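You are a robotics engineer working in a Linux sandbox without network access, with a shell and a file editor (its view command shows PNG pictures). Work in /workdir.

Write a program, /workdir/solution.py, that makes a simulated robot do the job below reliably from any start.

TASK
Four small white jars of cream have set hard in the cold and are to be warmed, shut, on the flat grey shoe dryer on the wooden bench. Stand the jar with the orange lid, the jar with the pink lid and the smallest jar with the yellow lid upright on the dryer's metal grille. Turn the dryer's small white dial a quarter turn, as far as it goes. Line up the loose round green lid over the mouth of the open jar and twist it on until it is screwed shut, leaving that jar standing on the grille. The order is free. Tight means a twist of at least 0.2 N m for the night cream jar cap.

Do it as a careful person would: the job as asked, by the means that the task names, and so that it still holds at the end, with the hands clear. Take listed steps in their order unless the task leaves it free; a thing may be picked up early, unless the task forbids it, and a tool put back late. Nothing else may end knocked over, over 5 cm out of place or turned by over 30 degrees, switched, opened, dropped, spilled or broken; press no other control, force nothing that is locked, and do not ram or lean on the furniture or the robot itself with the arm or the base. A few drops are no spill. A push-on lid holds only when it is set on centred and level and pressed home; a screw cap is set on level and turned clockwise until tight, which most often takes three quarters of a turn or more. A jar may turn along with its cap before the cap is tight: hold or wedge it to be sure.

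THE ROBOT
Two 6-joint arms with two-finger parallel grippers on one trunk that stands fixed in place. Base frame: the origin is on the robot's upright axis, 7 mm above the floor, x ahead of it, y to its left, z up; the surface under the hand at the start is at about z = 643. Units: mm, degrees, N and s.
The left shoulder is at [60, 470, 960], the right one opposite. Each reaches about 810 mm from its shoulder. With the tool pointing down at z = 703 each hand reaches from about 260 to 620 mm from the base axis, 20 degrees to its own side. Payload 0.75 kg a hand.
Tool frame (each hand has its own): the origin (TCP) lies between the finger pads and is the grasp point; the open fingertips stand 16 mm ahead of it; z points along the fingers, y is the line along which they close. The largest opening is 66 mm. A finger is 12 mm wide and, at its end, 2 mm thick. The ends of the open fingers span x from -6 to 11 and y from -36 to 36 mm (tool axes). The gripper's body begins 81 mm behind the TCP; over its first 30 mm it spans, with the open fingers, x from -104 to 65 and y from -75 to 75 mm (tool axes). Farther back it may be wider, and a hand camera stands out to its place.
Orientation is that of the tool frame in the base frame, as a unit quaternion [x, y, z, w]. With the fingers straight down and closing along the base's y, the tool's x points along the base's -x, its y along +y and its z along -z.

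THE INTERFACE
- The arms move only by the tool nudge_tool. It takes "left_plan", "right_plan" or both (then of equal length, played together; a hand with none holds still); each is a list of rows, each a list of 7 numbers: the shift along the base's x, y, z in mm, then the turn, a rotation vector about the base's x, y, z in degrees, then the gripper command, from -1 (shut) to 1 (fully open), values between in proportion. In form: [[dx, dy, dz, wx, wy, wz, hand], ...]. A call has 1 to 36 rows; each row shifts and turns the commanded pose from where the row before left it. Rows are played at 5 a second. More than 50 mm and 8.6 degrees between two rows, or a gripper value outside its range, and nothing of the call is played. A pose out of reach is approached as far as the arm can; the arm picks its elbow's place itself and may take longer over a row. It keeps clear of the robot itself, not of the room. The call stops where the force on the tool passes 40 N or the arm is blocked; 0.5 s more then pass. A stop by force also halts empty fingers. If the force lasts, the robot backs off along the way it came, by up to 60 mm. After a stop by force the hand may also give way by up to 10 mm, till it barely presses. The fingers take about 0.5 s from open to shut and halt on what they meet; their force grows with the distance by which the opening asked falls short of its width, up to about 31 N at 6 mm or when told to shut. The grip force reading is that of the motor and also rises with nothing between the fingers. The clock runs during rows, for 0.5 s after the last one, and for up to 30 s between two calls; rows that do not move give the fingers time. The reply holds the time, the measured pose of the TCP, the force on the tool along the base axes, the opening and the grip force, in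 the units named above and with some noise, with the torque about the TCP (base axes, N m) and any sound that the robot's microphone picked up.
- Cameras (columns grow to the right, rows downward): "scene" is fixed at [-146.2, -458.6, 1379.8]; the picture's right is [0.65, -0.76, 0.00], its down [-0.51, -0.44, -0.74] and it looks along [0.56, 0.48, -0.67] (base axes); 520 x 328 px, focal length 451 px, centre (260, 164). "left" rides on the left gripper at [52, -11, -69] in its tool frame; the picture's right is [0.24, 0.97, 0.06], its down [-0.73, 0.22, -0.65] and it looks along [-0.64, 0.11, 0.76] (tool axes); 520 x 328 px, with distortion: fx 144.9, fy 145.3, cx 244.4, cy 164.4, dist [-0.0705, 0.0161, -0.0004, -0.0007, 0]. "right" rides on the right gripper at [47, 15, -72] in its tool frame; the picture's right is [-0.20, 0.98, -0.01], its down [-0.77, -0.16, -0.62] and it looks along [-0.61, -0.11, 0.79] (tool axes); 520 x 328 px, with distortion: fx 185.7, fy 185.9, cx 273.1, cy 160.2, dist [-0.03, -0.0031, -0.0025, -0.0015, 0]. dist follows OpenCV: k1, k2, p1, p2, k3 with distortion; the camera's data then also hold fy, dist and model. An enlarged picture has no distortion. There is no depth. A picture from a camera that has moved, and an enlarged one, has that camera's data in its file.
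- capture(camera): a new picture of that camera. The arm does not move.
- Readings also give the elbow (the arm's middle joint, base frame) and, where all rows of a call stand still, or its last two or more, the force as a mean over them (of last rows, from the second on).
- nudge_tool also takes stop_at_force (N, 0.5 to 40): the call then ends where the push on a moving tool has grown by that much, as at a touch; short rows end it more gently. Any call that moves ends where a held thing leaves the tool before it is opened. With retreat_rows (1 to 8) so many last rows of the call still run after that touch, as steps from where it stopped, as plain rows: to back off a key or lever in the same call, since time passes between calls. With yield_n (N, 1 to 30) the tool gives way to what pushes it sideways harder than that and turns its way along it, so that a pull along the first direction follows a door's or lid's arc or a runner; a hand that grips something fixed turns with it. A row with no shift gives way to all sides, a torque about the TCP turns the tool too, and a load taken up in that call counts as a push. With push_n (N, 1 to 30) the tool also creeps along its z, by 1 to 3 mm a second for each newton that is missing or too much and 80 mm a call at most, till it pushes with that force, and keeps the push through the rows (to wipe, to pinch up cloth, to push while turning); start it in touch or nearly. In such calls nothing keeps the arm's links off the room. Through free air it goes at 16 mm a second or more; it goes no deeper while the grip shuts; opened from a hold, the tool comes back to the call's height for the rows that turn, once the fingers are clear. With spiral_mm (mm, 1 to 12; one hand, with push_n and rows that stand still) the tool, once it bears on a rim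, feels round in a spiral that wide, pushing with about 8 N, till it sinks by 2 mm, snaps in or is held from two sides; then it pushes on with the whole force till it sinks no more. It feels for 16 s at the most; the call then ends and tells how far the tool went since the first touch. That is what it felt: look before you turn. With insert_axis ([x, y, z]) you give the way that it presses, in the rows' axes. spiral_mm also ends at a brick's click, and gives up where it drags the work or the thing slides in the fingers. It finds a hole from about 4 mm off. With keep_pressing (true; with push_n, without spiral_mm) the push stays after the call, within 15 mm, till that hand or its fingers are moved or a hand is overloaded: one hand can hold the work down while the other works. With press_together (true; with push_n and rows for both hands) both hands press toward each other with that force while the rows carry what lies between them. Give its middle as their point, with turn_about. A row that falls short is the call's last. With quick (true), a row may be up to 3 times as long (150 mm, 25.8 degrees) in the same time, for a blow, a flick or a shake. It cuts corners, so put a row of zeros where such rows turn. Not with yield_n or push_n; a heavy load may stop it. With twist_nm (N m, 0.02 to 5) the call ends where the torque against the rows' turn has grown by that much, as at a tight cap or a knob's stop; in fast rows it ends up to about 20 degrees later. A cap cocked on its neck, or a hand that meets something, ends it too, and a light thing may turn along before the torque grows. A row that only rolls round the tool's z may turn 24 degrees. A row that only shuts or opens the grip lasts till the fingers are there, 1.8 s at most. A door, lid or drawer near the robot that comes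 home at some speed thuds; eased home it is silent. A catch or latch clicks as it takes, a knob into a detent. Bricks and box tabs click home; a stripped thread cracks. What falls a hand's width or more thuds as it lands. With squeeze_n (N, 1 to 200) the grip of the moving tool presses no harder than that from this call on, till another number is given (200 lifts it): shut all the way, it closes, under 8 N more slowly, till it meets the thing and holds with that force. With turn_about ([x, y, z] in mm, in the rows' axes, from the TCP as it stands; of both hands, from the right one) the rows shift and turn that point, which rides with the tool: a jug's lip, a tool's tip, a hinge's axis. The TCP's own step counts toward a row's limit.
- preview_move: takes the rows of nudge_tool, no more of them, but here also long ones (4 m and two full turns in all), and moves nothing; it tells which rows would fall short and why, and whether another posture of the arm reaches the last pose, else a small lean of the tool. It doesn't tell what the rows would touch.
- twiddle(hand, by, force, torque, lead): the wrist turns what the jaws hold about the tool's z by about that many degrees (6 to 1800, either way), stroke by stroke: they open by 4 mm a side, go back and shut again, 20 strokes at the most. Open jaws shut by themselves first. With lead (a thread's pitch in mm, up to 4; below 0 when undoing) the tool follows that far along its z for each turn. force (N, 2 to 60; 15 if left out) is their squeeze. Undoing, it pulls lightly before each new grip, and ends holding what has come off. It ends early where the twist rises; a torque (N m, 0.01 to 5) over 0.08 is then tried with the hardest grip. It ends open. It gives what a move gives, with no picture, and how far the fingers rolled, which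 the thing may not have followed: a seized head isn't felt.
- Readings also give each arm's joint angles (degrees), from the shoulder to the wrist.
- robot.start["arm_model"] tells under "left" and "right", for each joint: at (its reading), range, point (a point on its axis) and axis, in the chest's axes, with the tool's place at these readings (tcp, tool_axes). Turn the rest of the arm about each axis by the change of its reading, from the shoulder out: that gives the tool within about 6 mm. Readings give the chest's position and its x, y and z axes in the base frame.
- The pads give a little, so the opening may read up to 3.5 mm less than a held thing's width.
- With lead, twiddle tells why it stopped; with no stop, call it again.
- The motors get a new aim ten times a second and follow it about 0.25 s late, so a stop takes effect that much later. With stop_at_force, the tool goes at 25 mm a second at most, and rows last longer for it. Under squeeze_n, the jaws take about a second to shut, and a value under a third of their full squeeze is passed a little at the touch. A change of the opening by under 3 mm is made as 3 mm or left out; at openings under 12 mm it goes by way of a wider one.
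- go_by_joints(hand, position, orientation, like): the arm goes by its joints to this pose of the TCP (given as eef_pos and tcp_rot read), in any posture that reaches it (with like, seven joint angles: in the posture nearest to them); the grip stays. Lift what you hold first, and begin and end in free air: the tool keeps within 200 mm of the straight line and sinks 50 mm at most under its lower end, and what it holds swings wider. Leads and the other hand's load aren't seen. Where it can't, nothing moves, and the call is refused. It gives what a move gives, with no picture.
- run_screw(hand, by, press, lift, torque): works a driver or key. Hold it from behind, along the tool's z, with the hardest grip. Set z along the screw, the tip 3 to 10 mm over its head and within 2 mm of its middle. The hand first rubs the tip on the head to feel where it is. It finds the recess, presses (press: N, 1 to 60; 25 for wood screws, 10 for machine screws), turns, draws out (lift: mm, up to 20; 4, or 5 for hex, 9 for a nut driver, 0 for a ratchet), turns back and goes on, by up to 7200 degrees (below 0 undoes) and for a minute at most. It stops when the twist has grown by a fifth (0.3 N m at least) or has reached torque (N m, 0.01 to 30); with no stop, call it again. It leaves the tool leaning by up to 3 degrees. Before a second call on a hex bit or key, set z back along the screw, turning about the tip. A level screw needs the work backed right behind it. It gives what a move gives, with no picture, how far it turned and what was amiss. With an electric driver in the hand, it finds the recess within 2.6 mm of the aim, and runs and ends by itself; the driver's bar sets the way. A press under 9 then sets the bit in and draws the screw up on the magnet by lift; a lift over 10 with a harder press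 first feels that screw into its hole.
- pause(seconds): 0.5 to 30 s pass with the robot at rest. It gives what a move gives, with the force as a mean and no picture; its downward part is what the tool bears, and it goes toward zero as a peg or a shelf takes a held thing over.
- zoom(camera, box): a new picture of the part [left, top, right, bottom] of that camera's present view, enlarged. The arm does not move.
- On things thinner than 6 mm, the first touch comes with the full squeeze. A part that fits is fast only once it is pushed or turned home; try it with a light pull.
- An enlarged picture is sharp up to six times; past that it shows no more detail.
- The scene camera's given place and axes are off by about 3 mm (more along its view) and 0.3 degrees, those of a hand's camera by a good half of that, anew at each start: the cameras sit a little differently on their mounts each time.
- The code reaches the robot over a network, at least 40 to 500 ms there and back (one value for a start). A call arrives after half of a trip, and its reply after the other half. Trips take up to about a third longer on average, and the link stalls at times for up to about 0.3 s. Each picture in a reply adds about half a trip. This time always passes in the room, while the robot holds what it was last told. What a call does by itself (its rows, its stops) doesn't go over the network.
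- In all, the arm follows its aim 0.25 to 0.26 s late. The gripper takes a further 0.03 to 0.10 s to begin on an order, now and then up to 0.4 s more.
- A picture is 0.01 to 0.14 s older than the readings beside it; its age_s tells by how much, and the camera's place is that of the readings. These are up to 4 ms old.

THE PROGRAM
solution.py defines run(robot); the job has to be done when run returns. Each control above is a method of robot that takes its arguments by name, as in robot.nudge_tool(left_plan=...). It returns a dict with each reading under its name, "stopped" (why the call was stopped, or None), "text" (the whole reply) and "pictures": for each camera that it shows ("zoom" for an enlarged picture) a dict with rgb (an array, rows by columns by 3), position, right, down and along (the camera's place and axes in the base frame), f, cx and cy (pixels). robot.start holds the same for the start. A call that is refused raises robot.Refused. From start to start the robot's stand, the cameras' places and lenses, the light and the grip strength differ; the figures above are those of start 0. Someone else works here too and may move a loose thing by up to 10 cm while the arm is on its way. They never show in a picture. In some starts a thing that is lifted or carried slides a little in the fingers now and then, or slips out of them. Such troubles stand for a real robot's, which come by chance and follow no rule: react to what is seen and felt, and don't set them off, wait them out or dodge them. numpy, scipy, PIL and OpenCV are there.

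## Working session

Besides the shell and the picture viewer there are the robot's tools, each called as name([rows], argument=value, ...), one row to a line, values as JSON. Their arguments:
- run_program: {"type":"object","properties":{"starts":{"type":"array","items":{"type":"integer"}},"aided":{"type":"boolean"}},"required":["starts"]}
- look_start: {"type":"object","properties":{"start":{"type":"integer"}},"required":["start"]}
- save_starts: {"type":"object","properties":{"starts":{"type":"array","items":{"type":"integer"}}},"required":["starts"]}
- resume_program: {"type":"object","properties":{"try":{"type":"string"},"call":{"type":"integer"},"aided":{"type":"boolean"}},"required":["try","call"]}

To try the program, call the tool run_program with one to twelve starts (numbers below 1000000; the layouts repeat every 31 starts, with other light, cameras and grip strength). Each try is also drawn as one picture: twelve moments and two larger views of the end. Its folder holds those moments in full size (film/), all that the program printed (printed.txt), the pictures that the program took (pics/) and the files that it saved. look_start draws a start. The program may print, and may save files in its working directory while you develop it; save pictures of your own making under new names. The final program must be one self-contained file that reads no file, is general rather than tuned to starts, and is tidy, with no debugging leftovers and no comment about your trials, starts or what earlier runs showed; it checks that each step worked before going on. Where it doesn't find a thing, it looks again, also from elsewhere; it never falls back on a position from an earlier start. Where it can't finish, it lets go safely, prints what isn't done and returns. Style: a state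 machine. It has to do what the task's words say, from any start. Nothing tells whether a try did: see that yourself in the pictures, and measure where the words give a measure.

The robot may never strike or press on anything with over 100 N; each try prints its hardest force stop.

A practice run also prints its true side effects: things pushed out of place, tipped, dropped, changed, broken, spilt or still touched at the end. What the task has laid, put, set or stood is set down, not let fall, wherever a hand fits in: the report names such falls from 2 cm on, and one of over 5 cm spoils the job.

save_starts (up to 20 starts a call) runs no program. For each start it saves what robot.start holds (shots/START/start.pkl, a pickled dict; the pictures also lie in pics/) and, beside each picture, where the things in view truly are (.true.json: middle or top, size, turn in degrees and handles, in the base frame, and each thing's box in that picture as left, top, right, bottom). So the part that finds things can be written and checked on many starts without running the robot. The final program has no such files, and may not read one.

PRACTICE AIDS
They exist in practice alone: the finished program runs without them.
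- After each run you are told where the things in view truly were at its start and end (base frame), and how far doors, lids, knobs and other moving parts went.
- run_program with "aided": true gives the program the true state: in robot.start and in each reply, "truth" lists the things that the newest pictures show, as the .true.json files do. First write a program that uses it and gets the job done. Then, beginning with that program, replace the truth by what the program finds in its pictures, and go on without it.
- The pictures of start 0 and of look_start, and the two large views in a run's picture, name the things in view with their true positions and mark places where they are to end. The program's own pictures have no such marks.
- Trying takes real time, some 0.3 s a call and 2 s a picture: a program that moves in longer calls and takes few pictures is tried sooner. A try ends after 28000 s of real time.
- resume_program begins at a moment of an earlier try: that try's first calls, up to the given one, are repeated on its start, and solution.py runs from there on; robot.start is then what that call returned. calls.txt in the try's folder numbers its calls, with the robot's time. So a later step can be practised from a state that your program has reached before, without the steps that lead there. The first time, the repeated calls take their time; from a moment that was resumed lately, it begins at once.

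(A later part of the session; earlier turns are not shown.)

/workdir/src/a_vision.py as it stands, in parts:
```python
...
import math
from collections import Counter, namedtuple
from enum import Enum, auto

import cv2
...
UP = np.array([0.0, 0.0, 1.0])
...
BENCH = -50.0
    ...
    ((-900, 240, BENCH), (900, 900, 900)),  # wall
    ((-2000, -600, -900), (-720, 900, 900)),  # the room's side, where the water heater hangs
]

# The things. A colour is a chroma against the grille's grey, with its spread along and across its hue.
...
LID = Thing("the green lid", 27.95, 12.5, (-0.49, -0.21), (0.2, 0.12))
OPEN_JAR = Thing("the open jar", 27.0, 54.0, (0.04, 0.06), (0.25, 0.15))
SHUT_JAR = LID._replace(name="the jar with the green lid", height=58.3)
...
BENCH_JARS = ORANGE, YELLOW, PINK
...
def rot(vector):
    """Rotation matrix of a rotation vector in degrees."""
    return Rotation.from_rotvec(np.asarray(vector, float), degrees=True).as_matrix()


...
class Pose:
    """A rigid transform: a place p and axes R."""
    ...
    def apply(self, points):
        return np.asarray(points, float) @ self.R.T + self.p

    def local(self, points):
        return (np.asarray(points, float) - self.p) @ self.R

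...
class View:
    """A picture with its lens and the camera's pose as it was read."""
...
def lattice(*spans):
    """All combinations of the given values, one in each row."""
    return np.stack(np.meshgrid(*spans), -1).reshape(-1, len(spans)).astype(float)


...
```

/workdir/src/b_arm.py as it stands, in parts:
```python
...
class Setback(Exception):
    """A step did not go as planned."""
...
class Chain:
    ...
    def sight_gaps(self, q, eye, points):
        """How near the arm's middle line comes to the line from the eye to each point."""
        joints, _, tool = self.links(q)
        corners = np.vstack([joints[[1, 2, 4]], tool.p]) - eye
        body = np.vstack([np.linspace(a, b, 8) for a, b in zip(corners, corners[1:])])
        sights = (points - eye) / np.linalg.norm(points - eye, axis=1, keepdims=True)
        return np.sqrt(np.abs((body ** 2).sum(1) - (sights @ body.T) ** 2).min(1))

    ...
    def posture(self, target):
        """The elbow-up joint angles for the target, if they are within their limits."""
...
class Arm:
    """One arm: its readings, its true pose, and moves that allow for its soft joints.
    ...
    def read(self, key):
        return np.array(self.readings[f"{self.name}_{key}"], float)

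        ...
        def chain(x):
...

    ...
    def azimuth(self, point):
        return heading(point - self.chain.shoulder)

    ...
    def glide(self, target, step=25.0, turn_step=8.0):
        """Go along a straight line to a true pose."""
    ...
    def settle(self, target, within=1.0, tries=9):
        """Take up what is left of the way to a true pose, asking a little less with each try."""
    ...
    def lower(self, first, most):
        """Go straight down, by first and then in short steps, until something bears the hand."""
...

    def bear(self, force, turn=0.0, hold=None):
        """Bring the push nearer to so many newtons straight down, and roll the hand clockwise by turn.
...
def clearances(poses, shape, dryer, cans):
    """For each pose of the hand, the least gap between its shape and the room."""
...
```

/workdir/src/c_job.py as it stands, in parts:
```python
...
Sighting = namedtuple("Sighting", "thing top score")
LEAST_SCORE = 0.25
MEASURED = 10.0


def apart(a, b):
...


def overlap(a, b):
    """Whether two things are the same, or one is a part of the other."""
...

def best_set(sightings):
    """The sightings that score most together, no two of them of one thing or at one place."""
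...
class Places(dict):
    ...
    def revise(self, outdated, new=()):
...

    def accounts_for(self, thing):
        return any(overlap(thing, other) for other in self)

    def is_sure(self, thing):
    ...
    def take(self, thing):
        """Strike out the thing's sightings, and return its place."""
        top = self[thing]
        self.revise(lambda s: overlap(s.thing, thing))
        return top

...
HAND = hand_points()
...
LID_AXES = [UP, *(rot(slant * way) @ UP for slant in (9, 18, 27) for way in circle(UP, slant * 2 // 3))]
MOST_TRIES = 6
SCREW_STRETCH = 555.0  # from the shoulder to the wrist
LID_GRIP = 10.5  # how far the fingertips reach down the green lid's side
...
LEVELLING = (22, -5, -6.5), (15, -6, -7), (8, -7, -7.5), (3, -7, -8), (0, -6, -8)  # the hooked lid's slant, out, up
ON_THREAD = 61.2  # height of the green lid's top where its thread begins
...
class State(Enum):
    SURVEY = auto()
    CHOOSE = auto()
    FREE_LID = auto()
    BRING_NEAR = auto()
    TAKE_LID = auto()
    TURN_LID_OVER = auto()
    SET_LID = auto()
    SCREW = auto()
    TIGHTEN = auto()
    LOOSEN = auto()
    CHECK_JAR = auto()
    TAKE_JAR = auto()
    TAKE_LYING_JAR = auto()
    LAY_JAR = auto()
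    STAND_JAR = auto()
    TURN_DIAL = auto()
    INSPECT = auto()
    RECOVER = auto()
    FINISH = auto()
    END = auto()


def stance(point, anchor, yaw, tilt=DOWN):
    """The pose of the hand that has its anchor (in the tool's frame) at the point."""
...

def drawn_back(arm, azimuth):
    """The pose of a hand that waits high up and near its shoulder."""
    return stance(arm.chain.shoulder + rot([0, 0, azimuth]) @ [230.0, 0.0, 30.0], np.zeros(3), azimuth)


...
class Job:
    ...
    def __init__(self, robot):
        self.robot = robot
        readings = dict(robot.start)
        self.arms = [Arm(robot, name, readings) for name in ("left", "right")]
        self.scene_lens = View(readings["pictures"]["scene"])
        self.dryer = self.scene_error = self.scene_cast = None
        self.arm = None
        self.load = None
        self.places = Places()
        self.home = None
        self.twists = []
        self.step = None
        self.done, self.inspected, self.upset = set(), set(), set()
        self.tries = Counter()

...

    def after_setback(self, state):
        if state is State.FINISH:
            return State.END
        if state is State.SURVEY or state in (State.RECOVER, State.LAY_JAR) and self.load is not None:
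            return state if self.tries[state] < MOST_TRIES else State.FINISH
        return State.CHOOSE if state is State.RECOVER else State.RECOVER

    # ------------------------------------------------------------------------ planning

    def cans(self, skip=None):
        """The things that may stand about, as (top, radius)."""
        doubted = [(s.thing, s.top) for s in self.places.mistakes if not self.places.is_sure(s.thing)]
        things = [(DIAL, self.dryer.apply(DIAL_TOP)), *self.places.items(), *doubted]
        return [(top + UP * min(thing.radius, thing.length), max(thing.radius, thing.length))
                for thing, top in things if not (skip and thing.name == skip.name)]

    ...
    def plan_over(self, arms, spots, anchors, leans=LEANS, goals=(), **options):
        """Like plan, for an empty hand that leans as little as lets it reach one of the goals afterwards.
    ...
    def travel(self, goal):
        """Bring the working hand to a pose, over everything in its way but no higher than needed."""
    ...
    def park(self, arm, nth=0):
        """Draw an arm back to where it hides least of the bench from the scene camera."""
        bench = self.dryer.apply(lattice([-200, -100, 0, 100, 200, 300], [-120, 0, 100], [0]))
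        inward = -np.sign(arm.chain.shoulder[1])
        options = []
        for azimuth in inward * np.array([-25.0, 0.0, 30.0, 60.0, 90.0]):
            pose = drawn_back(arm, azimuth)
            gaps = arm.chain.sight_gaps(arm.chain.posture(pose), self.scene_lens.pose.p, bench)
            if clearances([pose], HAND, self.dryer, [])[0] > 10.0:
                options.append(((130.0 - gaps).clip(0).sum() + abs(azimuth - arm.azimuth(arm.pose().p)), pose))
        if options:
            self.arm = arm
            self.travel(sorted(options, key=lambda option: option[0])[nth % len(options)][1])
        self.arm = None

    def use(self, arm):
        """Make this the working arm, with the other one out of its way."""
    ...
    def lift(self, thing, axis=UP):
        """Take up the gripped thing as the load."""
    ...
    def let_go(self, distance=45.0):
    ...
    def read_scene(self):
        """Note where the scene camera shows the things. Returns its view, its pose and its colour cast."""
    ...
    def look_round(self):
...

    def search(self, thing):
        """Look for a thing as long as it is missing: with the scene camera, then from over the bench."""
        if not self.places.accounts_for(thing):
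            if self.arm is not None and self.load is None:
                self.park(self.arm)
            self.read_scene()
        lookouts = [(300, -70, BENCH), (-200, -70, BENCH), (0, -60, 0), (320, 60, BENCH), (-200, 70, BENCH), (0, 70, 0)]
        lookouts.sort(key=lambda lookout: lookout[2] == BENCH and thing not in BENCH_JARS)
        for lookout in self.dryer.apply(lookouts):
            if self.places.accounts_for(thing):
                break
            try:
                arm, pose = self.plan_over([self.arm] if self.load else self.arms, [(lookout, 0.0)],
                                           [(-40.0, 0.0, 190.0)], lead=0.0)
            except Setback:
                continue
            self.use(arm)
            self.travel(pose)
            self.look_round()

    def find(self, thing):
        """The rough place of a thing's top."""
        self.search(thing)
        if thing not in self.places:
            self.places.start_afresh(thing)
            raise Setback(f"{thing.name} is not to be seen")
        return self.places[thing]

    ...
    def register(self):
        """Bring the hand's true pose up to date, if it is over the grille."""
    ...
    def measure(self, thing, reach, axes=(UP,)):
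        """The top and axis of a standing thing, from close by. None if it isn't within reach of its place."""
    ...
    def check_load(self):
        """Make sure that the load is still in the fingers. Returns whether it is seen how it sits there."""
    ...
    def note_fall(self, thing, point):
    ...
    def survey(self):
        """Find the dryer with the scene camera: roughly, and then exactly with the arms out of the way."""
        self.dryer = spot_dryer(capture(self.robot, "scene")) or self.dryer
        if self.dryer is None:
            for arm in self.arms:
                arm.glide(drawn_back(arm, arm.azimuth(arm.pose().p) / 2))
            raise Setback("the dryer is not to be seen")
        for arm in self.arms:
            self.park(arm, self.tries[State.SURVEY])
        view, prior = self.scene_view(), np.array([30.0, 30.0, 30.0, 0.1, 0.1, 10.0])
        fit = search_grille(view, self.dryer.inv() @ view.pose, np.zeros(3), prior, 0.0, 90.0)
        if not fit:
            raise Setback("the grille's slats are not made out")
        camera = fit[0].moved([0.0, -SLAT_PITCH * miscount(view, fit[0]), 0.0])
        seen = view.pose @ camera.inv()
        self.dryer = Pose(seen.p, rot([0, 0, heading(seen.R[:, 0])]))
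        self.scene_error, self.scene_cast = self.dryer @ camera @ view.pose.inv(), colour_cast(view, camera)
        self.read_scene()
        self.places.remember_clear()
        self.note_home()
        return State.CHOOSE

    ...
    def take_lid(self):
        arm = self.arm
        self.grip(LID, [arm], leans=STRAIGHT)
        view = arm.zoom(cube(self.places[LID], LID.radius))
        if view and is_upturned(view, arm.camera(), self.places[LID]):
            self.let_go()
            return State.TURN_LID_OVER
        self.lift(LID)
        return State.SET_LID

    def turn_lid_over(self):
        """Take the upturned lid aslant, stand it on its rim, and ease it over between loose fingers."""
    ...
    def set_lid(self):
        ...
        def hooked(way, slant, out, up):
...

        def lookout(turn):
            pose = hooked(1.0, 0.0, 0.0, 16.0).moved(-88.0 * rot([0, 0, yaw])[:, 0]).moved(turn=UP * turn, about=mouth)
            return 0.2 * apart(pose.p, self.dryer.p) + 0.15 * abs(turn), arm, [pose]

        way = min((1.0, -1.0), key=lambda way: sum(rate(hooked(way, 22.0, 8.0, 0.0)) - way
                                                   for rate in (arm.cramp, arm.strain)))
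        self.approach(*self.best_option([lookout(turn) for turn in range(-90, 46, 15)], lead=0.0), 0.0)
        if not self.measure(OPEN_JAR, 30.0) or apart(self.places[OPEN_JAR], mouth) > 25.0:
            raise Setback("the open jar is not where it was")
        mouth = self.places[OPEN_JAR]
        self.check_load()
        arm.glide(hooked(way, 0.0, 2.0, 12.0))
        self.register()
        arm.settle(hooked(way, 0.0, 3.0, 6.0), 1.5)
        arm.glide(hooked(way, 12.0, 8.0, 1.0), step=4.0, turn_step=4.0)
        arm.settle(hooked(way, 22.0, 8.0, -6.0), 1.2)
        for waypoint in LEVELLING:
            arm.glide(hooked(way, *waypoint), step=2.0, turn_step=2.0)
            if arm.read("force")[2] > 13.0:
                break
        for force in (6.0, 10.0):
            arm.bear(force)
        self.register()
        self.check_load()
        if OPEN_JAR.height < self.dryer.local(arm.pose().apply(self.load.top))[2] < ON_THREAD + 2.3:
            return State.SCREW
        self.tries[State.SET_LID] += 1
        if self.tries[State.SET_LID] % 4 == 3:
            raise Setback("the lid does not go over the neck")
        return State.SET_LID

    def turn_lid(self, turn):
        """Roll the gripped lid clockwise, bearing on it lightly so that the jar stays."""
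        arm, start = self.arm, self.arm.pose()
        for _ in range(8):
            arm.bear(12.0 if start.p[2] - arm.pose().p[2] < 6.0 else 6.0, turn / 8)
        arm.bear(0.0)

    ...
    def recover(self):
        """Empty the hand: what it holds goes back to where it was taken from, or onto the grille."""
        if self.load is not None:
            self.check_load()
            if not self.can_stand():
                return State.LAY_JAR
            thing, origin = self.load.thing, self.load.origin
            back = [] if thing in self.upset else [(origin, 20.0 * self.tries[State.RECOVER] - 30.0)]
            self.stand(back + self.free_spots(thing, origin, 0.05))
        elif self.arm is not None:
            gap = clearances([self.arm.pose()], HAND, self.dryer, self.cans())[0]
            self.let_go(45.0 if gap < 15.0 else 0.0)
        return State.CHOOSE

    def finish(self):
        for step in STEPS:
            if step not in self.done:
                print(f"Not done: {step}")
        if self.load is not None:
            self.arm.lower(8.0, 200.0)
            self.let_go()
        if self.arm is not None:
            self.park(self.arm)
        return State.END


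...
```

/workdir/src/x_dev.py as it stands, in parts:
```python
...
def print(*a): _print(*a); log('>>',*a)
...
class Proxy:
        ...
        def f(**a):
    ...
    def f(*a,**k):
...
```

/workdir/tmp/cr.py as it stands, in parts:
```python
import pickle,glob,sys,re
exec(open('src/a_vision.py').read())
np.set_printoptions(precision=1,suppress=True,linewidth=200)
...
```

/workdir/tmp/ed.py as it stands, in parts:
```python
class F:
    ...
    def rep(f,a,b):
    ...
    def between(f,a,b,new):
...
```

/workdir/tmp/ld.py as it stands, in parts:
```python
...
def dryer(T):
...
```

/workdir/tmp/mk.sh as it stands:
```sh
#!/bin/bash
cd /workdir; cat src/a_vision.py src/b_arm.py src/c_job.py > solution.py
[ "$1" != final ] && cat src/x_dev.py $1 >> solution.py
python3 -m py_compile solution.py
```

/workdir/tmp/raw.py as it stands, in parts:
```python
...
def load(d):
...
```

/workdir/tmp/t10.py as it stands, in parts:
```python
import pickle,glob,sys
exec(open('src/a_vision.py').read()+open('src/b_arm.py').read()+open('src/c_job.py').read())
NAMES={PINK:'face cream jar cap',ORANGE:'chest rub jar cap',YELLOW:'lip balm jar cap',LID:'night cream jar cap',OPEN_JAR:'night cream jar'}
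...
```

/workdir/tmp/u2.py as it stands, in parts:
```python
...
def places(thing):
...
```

View /workdir/tmp/g.png

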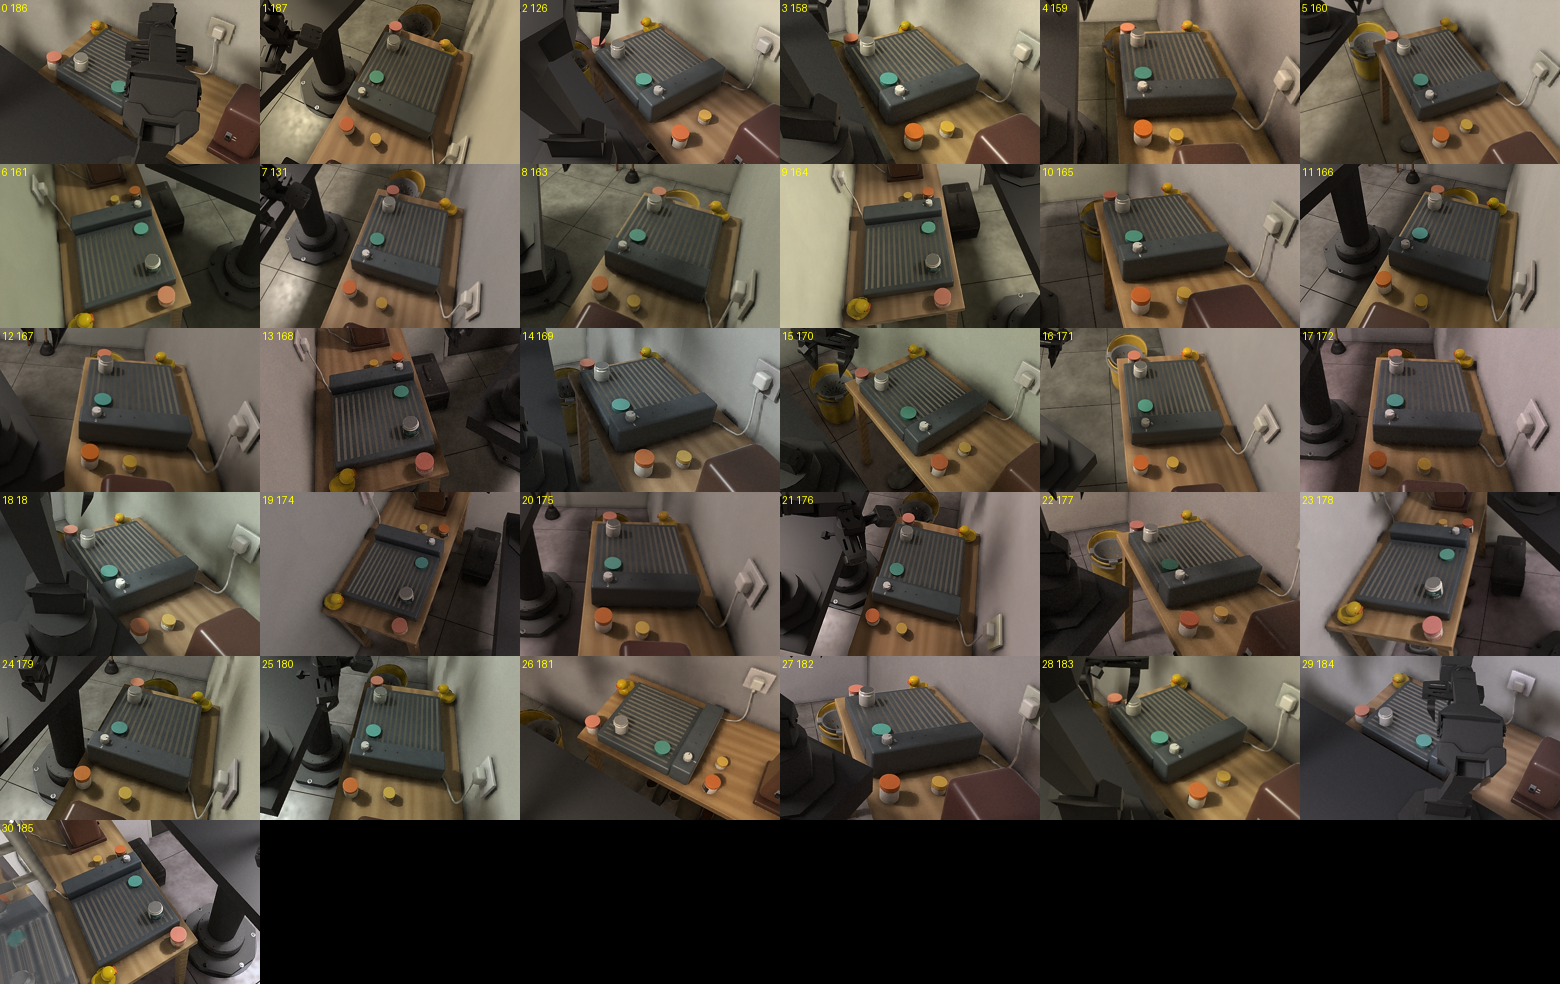

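```bash
cd /workdir; cat > tmp/p2.py <<'E'
import sys,glob,pickle,re,os,numpy as np
src=''.join(open(f'/workdir/src/{n}.py').read() for n in('a_vision','b_arm','c_job')); exec(src)
np.set_printoptions(precision=2,suppress=True,linewidth=200)
rows=[]
done=set()
for d in sorted(glob.glob('runs/05[2-9]_start*')):
    if not os.path.exists(d+'/snap.pkl'): continue
    s=int(d.split('start')[1])
    S=pickle.load(open(d+'/snap.pkl','rb'))
    keys=[k for k in S if isinstance(k,tuple) and k[1]=='FREE_LID']
    if not keys: continue
    z=pickle.loads(S[keys[0]]); D=Pose(*z['dryer'])
    true={'orange':(300,-125),'yellow':(300,-15),'pink':(-195,-115),'the green':(90,-95),'open':(-80,-95)}
    out=f'{s%31:2d} {s:3d} '
    for n,p in true.items():
        c=[(np.linalg.norm(D.local(t)[:2]-p)<45,sc) for nm,t,sc in z['places'] if n in nm and not (n=='the green' and 'jar' in nm)]
        out+=f'| {n[-6:]} {max([sc for ok,sc in c if ok],default=0):.2f} {max([sc for ok,sc in c if not ok],default=0):.2f} '
    rows.append(out)
    if s in(184,186,181,126,18) and s not in done:
        done.add(s)
        st=S['start']; arm=Arm(None,'right',dict(st)); eye=View(st['pictures']['scene']).pose.p
        bench=D.apply(lattice([-200,-100,0,100,200,300],[-120,0,100],[0]))
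        print(s,eye)
        for r,h in((230,30),(380,30),(450,30)):
            line=[]
            for az in(-60,-25,0,30,60,90):
                pose=stance(arm.chain.shoulder+rot([0,0,az])@[r,0,h],np.zeros(3),az); q=arm.chain.posture(pose)
                g=arm.chain.sight_gaps(q,eye,bench)
                line.append(f'{az}:{(130-g).clip(0).sum():.0f}/{(g<60).sum()}/c{clearances([pose],HAND,D,[])[0]:.0f}')
            print('  ',r,*line)
print('\n'.join(sorted(rows)))
E
python3 tmp/p2.py
```

```text
18 [ -49.9 -784.5 1316. ]
   230 -60:1142/5/c117 -25:865/5/c117 0:804/4/c141 30:787/6/c143 60:562/3/c134 90:706/4/c134
   380 -60:986/6/c117 -25:885/6/c97 0:803/6/c74 30:667/4/c149 60:525/3/c137 90:418/2/c134
   450 -60:1382/11/c117 -25:1153/9/c31 0:976/8/c4 30:742/5/c91 60:515/3/c149 90:363/2/c134
126 [  -1.  -729.3 1341. ]
   230 -60:1724/16/c119 -25:1240/8/c119 0:1092/5/c127 30:893/6/c142 60:441/1/c134 90:680/3/c134
   380 -60:1544/15/c119 -25:1035/7/c119 0:905/6/c126 30:661/4/c222 60:347/1/c137 90:188/0/c134
   450 -60:1764/17/c119 -25:1411/12/c119 0:1118/9/c102 30:715/5/c161 60:331/2/c149 90:127/0/c134
181 [ -67.3 -339.5 1499.1]
   230 -60:176/0/c114 -25:23/0/c114 0:61/0/c115 30:663/6/c143 60:1462/12/c134 90:1031/5/c134
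   380 -60:0/0/c114 -25:0/0/c114 0:44/0/c114 30:524/3/c223 60:1790/16/c137 90:1386/10/c134
   450 -60:0/0/c114 -25:0/0/c114 0:49/0/c114 30:463/3/c196 60:1748/16/c149 90:1245/7/c134
184 [-358.4 -615.8 1669.5]
   230 -60:1419/10/c119 -25:1316/10/c119 0:1205/10/c138 30:1057/9/c143 60:1535/14/c134 90:1765/16/c134
   380 -60:703/6/c119 -25:758/6/c119 0:821/7/c130 30:916/6/c183 60:1286/10/c137 90:1368/11/c134
   450 -60:514/4/c119 -25:671/6/c106 0:766/6/c60 30:886/7/c122 60:1162/9/c149 90:1305/10/c134
186 [-306.7 -654.9 1634.1]
   230 -60:1647/13/c121 -25:1519/14/c121 0:1374/11/c121 30:1129/10/c143 60:1707/15/c134 90:1942/17/c134
   380 -60:596/4/c121 -25:723/6/c121 0:826/7/c121 30:981/8/c211 60:1453/13/c137 90:1462/12/c134
   450 -60:296/1/c121 -25:537/3/c121 0:739/6/c121 30:933/6/c182 60:1298/10/c149 90:1278/11/c134
 0 186 | orange 0.00 0.29 | yellow 0.00 0.27 | pink 0.94 0.44 |  green 0.90 0.00 | open 0.80 0.00 
 1 187 | orange 0.65 0.37 | yellow 0.80 0.00 | pink 0.77 0.38 |  green 0.97 0.00 | open 0.80 0.00 
 2 126 | orange 0.80 0.41 | yellow 0.82 0.00 | pink 0.64 0.38 |  green 0.98 0.00 | open 0.65 0.00 
 4 159 | orange 0.78 0.40 | yellow 0.87 0.32 | pink 0.86 0.65 |  green 0.95 0.00 | open 0.53 0.35 
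 5 160 | orange 0.97 0.40 | yellow 0.91 0.41 | pink 0.88 0.63 |  green 0.97 0.00 | open 0.63 0.33 
 6 161 | orange 0.86 0.33 | yellow 0.71 0.00 | pink 0.63 0.00 |  green 0.97 0.00 | open 0.82 0.27 
 7 131 | orange 0.79 0.32 | yellow 0.83 0.00 | pink 0.83 0.61 |  green 0.97 0.00 | open 0.71 0.00 
 7 162 | orange 0.85 0.32 | yellow 0.67 0.00 | pink 0.70 0.32 |  green 0.97 0.00 | open 0.87 0.27 
 8 163 | orange 0.85 0.33 | yellow 0.82 0.61 | pink 0.93 0.65 |  green 0.96 0.00 | open 0.72 0.34 
 9 164 | orange 0.78 0.42 | yellow 0.74 0.00 | pink 0.79 0.30 |  green 0.97 0.00 | open 0.80 0.00 
10 165 | orange 0.91 0.31 | yellow 0.85 0.00 | pink 0.90 0.59 |  green 0.94 0.00 | open 0.61 0.48 
11 166 | orange 0.92 0.44 | yellow 0.81 0.00 | pink 0.80 0.55 |  green 0.94 0.00 | open 0.75 0.00 
11 166 | orange 0.92 0.45 | yellow 0.81 0.00 | pink 0.80 0.55 |  green 0.95 0.00 | open 0.75 0.00 
11 166 | orange 0.92 0.45 | yellow 0.81 0.00 | pink 0.80 0.55 |  green 0.95 0.00 | open 0.75 0.00 
12 167 | orange 0.73 0.48 | yellow 0.81 0.42 | pink 0.73 0.47 |  green 0.96 0.00 | open 0.33 0.28 
13 168 | orange 0.77 0.29 | yellow 0.74 0.00 | pink 0.70 0.00 |  green 0.94 0.00 | open 0.70 0.00 
14 169 | orange 0.82 0.34 | yellow 0.72 0.30 | pink 0.96 0.64 |  green 0.97 0.00 | open 0.65 0.44 
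15 170 | orange 0.72 0.36 | yellow 0.68 0.00 | pink 0.81 0.54 |  green 0.97 0.00 | open 0.65 0.00 
15 170 | orange 0.72 0.36 | yellow 0.68 0.00 | pink 0.81 0.54 |  green 0.97 0.00 | open 0.65 0.00 
16 140 | orange 0.70 0.34 | yellow 0.50 0.28 | pink 0.76 0.00 |  green 0.96 0.00 | open 0.75 0.00 
16 171 | orange 0.93 0.30 | yellow 0.90 0.00 | pink 0.93 0.65 |  green 0.94 0.00 | open 0.67 0.00 
17 172 | orange 0.91 0.41 | yellow 0.85 0.00 | pink 0.76 0.47 |  green 0.98 0.00 | open 0.37 0.00 
17 203 | orange 0.51 0.29 | yellow 0.47 0.27 | pink 0.73 0.63 |  green 0.96 0.00 | open 0.34 0.30 
18  18 | orange 0.53 0.30 | yellow 0.71 0.35 | pink 0.85 0.61 |  green 0.95 0.00 | open 0.00 0.00 
18  18 | orange 0.53 0.31 | yellow 0.70 0.36 | pink 0.86 0.61 |  green 0.95 0.00 | open 0.53 0.00 
18 111 | orange 0.63 0.38 | yellow 0.84 0.36 | pink 0.92 0.66 |  green 0.98 0.00 | open 0.48 0.33 
18 173 | orange 0.69 0.36 | yellow 0.90 0.00 | pink 0.90 0.41 |  green 0.99 0.00 | open 0.70 0.00 
19 174 | orange 0.88 0.00 | yellow 0.73 0.00 | pink 0.72 0.27 |  green 0.97 0.00 | open 0.81 0.00 
20 175 | orange 0.93 0.26 | yellow 0.80 0.35 | pink 0.91 0.64 |  green 0.99 0.00 | open 0.51 0.40 
21 176 | orange 0.78 0.41 | yellow 0.84 0.00 | pink 0.81 0.60 |  green 0.97 0.00 | open 0.83 0.00 
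22 177 | orange 0.54 0.29 | yellow 0.56 0.31 | pink 0.75 0.49 |  green 0.92 0.00 | open 0.34 0.00 
23 178 | orange 0.55 0.47 | yellow 0.53 0.00 | pink 0.71 0.33 |  green 0.93 0.00 | open 0.80 0.00 
24 179 | orange 0.92 0.44 | yellow 0.91 0.00 | pink 0.90 0.57 |  green 0.95 0.00 | open 0.70 0.00 
25 180 | orange 0.91 0.27 | yellow 0.86 0.00 | pink 0.88 0.65 |  green 0.97 0.00 | open 0.73 0.00 
26 181 | orange 0.90 0.37 | yellow 0.83 0.00 | pink 0.89 0.00 |  green 0.99 0.00 | open 0.78 0.00 
27 182 | orange 0.91 0.36 | yellow 0.88 0.28 | pink 0.80 0.52 |  green 0.93 0.00 | open 0.37 0.00 
28 183 | orange 0.94 0.36 | yellow 0.88 0.34 | pink 0.94 0.68 |  green 0.98 0.00 | open 0.27 0.00 
29 184 | orange 0.00 0.30 | yellow 0.00 0.41 | pink 0.90 0.54 |  green 0.98 0.00 | open 0.78 0.00 
30 154 | orange 0.97 0.38 | yellow 0.79 0.29 | pink 0.88 0.00 |  green 0.98 0.00 | open 0.75 0.31 
30 185 | orange 0.90 0.29 | yellow 0.72 0.25 | pink 0.75 0.00 |  green 0.97 0.00 | open 0.82 0.00 
```

```bash
cd /workdir; python3 - <<'E'
from PIL import Image
W=Image.new('RGB',(1560,656))
for i,s in enumerate((6,9,13,19,23,30)):
    W.paste(Image.open(f'shots/{s}/pics/000_scene.png'),(520*(i%3),328*(i//3)))
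W.save('tmp/g.png')
E
```

```text
(no output)
```

View /workdir/tmp/g.png

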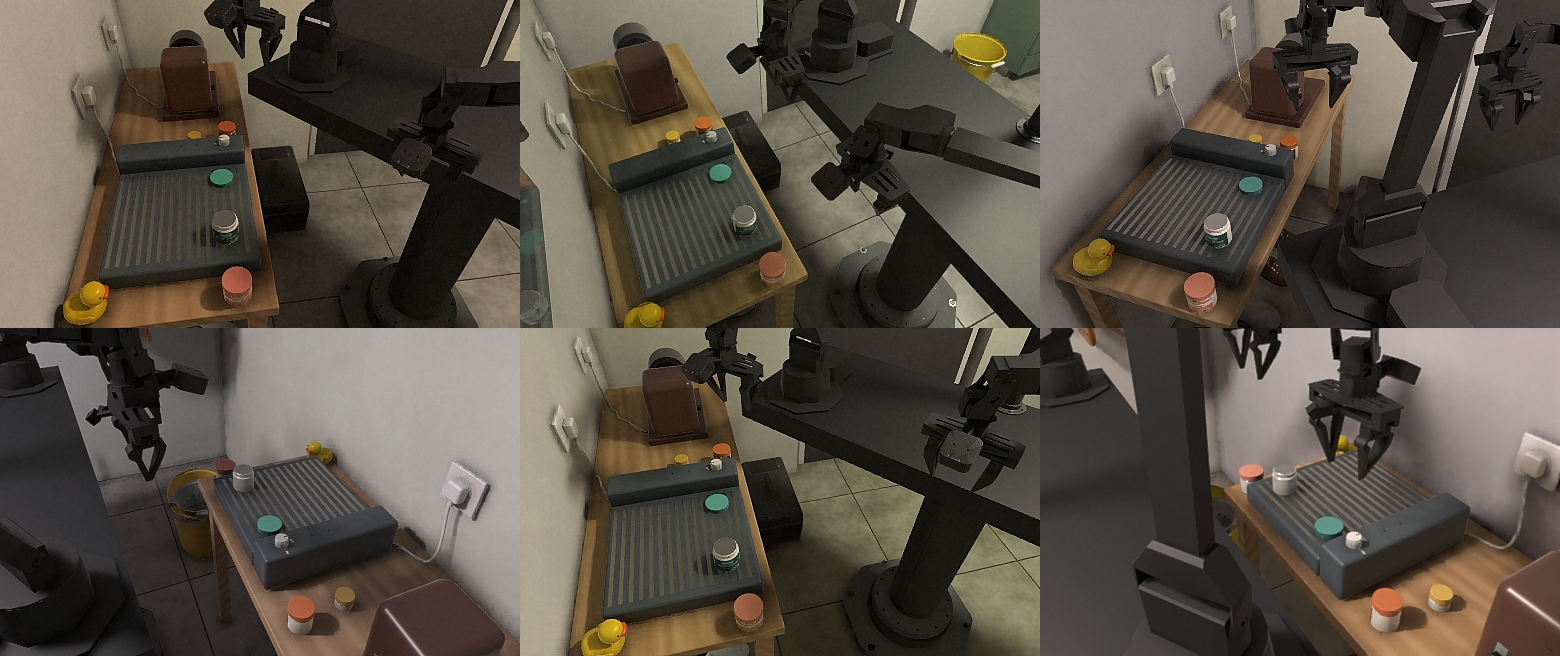

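```bash
cd /workdir; cp -r src src_bak4; cd tmp; python3 - <<'E'
from ed import F
with F('a_vision.py') as f:
    f.rep('''    ((-2000, -600, -900), (-720, 900, 900)),  # the room's side, where the water heater hangs
''','''    ((-2000, -600, -900), (-720, 900, 900)),  # the room's side, where the water heater hangs
    ((850, -600, -900), (2000, 900, 900)),  # the room's other side
''')
    f.rep('''from collections import Counter, namedtuple
''','''from collections import Counter, namedtuple
from contextlib import suppress
''')
with F('c_job.py') as f:
    f.rep('''LEAST_SCORE = 0.25
''','''LEAST_SCORE = 0.25
CLEAR_SCORE = 0.45
''')
    f.rep('''    def accounts_for(self, thing):
        return any(overlap(thing, other) for other in self)
''','''    def accounts_for(self, thing, least):
        return any(overlap(thing, s.thing) and s.score >= least for s in best_set(self.sightings))
''')
    f.rep('''def drawn_back(arm, azimuth):
    """The pose of a hand that waits high up and near its shoulder."""
    return stance(arm.chain.shoulder + rot([0, 0, azimuth]) @ [230.0, 0.0, 30.0], np.zeros(3), azimuth)
''','''def waiting(arm, azimuth, reach):
    """The pose of a hand that waits high up."""
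    return stance(arm.chain.shoulder + rot([0, 0, azimuth]) @ [reach, 0.0, 30.0], np.zeros(3), azimuth)
''')
    f.rep('''        for azimuth in inward * np.array([-25.0, 0.0, 30.0, 60.0, 90.0]):
            pose = drawn_back(arm, azimuth)
''','''        for turn, reach in PARKING:
            pose = waiting(arm, inward * turn, reach)
''')
    f.rep('''                options.append(((130.0 - gaps).clip(0).sum() + abs(azimuth - arm.azimuth(arm.pose().p)), pose))
''','''                way = abs(inward * turn - arm.azimuth(arm.pose().p))
                options.append(((130.0 - gaps).clip(0).sum() + way + reach, pose))
''')
    f.rep('arm.glide(drawn_back(arm, arm.azimuth(arm.pose().p) / 2))','arm.glide(waiting(arm, arm.azimuth(arm.pose().p) / 2, 230.0))')
    f.rep('''MOST_TRIES = 6
''','''PARKING = (-25, 450), (-25, 230), (0, 230), (30, 230), (60, 230), (90, 230)  # turn inward, reach from the shoulder
MOST_TRIES = 6
''')
    f.between('''    def search(self, thing):''','''    def find(self, thing):''','''    def search(self, thing):
        """Look for a thing as long as it is missing: with the scene camera, then from over the bench.

        Wood and toys look faintly like the bench jars' lids, so a faint sighting does only after a whole round.
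        """
        least = CLEAR_SCORE if thing in BENCH_JARS and thing not in self.elusive else LEAST_SCORE
        if not self.places.accounts_for(thing, least):
            if self.arm is not None and self.load is None:
                self.park(self.arm)
            self.read_scene()
        lookouts = [(300, -70, BENCH), (-200, -70, BENCH), (0, -60, 0), (320, 60, BENCH), (-200, 70, BENCH), (0, 70, 0)]
        lookouts.sort(key=lambda lookout: lookout[2] == BENCH and thing not in BENCH_JARS)
        for lookout in self.dryer.apply(lookouts):
            if self.places.accounts_for(thing, least):
                return
            try:
                arm, pose = self.plan_over([self.arm] if self.load else self.arms, [(lookout, 0.0)],
                                           [(-40.0, 0.0, 190.0)], lead=0.0)
            except Setback:
                continue
            self.use(arm)
            self.travel(pose)
            self.look_round()
        self.elusive.add(thing)

''')
    f.rep('self.done, self.inspected, self.upset = set(), set(), set()','self.done, self.inspected, self.upset, self.elusive = set(), set(), set(), set()')
    f.between('''    def after_setback(self, state):''','''    # ------------------------------------------------------------------------ planning''','''    def after_setback(self, state):
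        if state is State.FINISH:
            return State.END
        if state is State.SURVEY:
            return state if self.tries[state] < MOST_TRIES else State.FINISH
        if state in (State.RECOVER, State.LAY_JAR) and self.load is not None:
            return state if self.tries[state] % 3 else State.UNLOAD
        return State.CHOOSE if state in (State.RECOVER, State.UNLOAD) else State.RECOVER

''')
    f.rep('''    RECOVER = auto()
''','''    RECOVER = auto()
    UNLOAD = auto()
''')
    f.rep('''    def finish(self):
''','''    def unload(self):
        """Lower the load where it is until something bears it, and let go."""
        with suppress(Setback):
            self.arm.lower(8.0, 200.0)
        self.note_fall(self.load.thing, self.arm.pose().apply(self.load.top))
        self.let_go()
        return State.CHOOSE

    def finish(self):
''')
    f.rep('''        if self.load is not None:
            self.arm.lower(8.0, 200.0)
            self.let_go()
''','')
    f.rep('''        if not self.measure(OPEN_JAR, 30.0) or apart(self.places[OPEN_JAR], mouth) > 25.0:
            raise Setback("the open jar is not where it was")
        mouth = self.places[OPEN_JAR]
''','''        seen = self.measure(OPEN_JAR, 30.0)
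        if self.touches and not seen:
            self.places.take(OPEN_JAR)
            self.load = self.load._replace(thing=SHUT_JAR, origin=mouth - UP * OPEN_JAR.height)
            raise Setback("the jar has come along with the lid")
        if not seen or apart(seen[0], mouth) > 25.0:
            raise Setback("the open jar is not where it was")
        if self.touches == 3:
            raise Setback("the lid does not go over the neck")
        mouth = seen[0]
''')
    f.between('''        arm.glide(hooked(way, 12.0, 8.0, 1.0), step=4.0, turn_step=4.0)''','''    def turn_lid(self, turn):''','''        arm.glide(hooked(way, 12.0, 8.0, 1.0), step=4.0, turn_step=4.0)
        arm.settle(hooked(way, 22.0, 8.0, -6.0), 1.2)
        self.touches += 1
        with suppress(Setback):  # a stop, too, means that the lid bears on the jar
            for waypoint in LEVELLING:
                arm.glide(hooked(way, *waypoint), step=2.0, turn_step=2.0)
                if arm.read("force")[2] > 13.0:
                    break
        for force in (6.0, 10.0):
            with suppress(Setback):
                arm.bear(force)
        self.register()
        self.check_load()
        seated = OPEN_JAR.height < self.dryer.local(arm.pose().apply(self.load.top))[2] < ON_THREAD + 2.3
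        return State.SCREW if seated else State.SET_LID

''')
    f.rep('''        self.lift(LID)
        return State.SET_LID
''','''        self.lift(LID)
        self.touches = 0
        return State.SET_LID
''')
    f.rep('''        self.twists = []
        self.step = None
''','''        self.touches = 0
        self.twists = []
        self.step = None
''')
    f.rep('''        """Strike out the thing's sightings, and return its place."""
        top = self[thing]
''','''        """Strike out the thing's sightings, and return its place."""
        top = self.get(thing)
''')
E
cat ed.py; cd ..; grep -n "def search" -A26 src/c_job.py | head -60; grep -n "def set_lid" -A50 src/c_job.py; awk 'length>120' src/[abc]*.py
```

```text
class F:
    def __init__(f,p): f.p='/workdir/src/'+p; f.s=open(f.p).read()
    def __enter__(f): return f
    def __exit__(f,e,*a):
        if e is None: open(f.p,'w').write(f.s)
    def rep(f,a,b):
        assert f.s.count(a)==1,(f.s.count(a),a)
        f.s=f.s.replace(a,b)
    def between(f,a,b,new):
        assert f.s.count(a)==1,(f.s.count(a),a)
        i=f.s.index(a); j=f.s.index(b,i+1) if b else len(f.s); f.s=f.s[:i]+new+f.s[j:]
455:    def search(self, thing):
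456-        """Look for a thing as long as it is missing: with the scene camera, then from over the bench.
457-
458-        Wood and toys look faintly like the bench jars' lids, so a faint sighting does only after a whole round.
459-        """
460-        least = CLEAR_SCORE if thing in BENCH_JARS and thing not in self.elusive else LEAST_SCORE
461-        if not self.places.accounts_for(thing, least):
462-            if self.arm is not None and self.load is None:
463-                self.park(self.arm)
464-            self.read_scene()
465-        lookouts = [(300, -70, BENCH), (-200, -70, BENCH), (0, -60, 0), (320, 60, BENCH), (-200, 70, BENCH), (0, 70, 0)]
466-        lookouts.sort(key=lambda lookout: lookout[2] == BENCH and thing not in BENCH_JARS)
467-        for lookout in self.dryer.apply(lookouts):
468-            if self.places.accounts_for(thing, least):
469-                return
470-            try:
471-                arm, pose = self.plan_over([self.arm] if self.load else self.arms, [(lookout, 0.0)],
472-                                           [(-40.0, 0.0, 190.0)], lead=0.0)
473-            except Setback:
474-                continue
475-            self.use(arm)
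476-            self.travel(pose)
477-            self.look_round()
478-        self.elusive.add(thing)
479-
480-    def find(self, thing):
481-        """The rough place of a thing's top."""
744:    def set_lid(self):
745-        """Hook the slanted lid behind the jar's neck, which centres the jar in it, and level it."""
746-        arm, mouth = self.arm, self.find(OPEN_JAR)
747-        yaw = arm.azimuth(mouth) + 90.0
748-
749-        def hooked(way, slant, out, up):
750-            tilt, foot = self.upright()
751-            side = way * rot([0, 0, yaw])[:, 1]
752-            level = stance(mouth, foot, yaw, tilt)
753-            return level.moved(out * side + up * UP, slant * np.cross(UP, side), mouth + LID_INSIDE * side)
754-
755-        def lookout(turn):
756-            pose = hooked(1.0, 0.0, 0.0, 16.0).moved(-88.0 * rot([0, 0, yaw])[:, 0]).moved(turn=UP * turn, about=mouth)
757-            return 0.2 * apart(pose.p, self.dryer.p) + 0.15 * abs(turn), arm, [pose]
758-
759-        way = min((1.0, -1.0), key=lambda way: sum(rate(hooked(way, 22.0, 8.0, 0.0)) - way
760-                                                   for rate in (arm.cramp, arm.strain)))
761-        self.approach(*self.best_option([lookout(turn) for turn in range(-90, 46, 15)], lead=0.0), 0.0)
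762-        seen = self.measure(OPEN_JAR, 30.0)
763-        if self.touches and not seen:
764-            self.places.take(OPEN_JAR)
765-            self.load = self.load._replace(thing=SHUT_JAR, origin=mouth - UP * OPEN_JAR.height)
766-            raise Setback("the jar has come along with the lid")
767-        if not seen or apart(seen[0], mouth) > 25.0:
768-            raise Setback("the open jar is not where it was")
769-        if self.touches == 3:
770-            raise Setback("the lid does not go over the neck")
771-        mouth = seen[0]
772-        self.check_load()
773-        arm.glide(hooked(way, 0.0, 2.0, 12.0))
774-        self.register()
775-        arm.settle(hooked(way, 0.0, 3.0, 6.0), 1.5)
776-        arm.glide(hooked(way, 12.0, 8.0, 1.0), step=4.0, turn_step=4.0)
777-        arm.settle(hooked(way, 22.0, 8.0, -6.0), 1.2)
778-        self.touches += 1
779-        with suppress(Setback):  # a stop, too, means that the lid bears on the jar
780-            for waypoint in LEVELLING:
781-                arm.glide(hooked(way, *waypoint), step=2.0, turn_step=2.0)
782-                if arm.read("force")[2] > 13.0:
783-                    break
784-        for force in (6.0, 10.0):
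785-            with suppress(Setback):
786-                arm.bear(force)
787-        self.register()
788-        self.check_load()
789-        seated = OPEN_JAR.height < self.dryer.local(arm.pose().apply(self.load.top))[2] < ON_THREAD + 2.3
790-        return State.SCREW if seated else State.SET_LID
791-
792-    def turn_lid(self, turn):
793-        """Roll the gripped lid clockwise, bearing on it lightly so that the jar stays."""
794-        arm, start = self.arm, self.arm.pose()
```

```bash
cd /workdir/tmp; python3 - <<'E'
from ed import F
with F('c_job.py') as f:
    f.rep('top = self.get(thing)','top = self[thing]')
    f.rep('''            self.places.take(OPEN_JAR)
''','''            self.places.revise(lambda s: s.thing is OPEN_JAR)
''')
E
cd ..; bash tmp/mk.sh; cat tmp/sm.sh; cat tmp/lg.sh
```

```text
#!/bin/bash
# anomalies of a run
for d in /workdir/runs/$1_*; do h=$(grep 'hook miss' $d/log.txt | tail -1 | grep -o 'rel [0-9]*' | cut -c5-); echo "# $(basename $d) travel $(grep 'turned\|stroke ' $d/log.txt | grep -o 'rel [0-9]*' | cut -c5- | awk -v h=$h '{printf "%d ",($1-h+360)%360}') insp $(grep '  inspect' $d/log.txt | awk '{printf "%s ",$3}')"; grep "weak\|FAILED\|failed\|MOVED\|STOP\|^>>" $d/log.txt | grep -v "lid takes\|dial stands at 9\|dial stands at 89\|stroke ends" | tr -s ' ' | cut -c1-${2:-130} | head -${3:-8}; done
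#!/bin/bash
sed 's/\. / /g; s/\.\]/]/g; s/  */ /g; s/\[ /[/g; s/ \]/]/g' $(ls -d /workdir/runs/*_start$1 | tail -1)/log.txt | cut -c1-190
```

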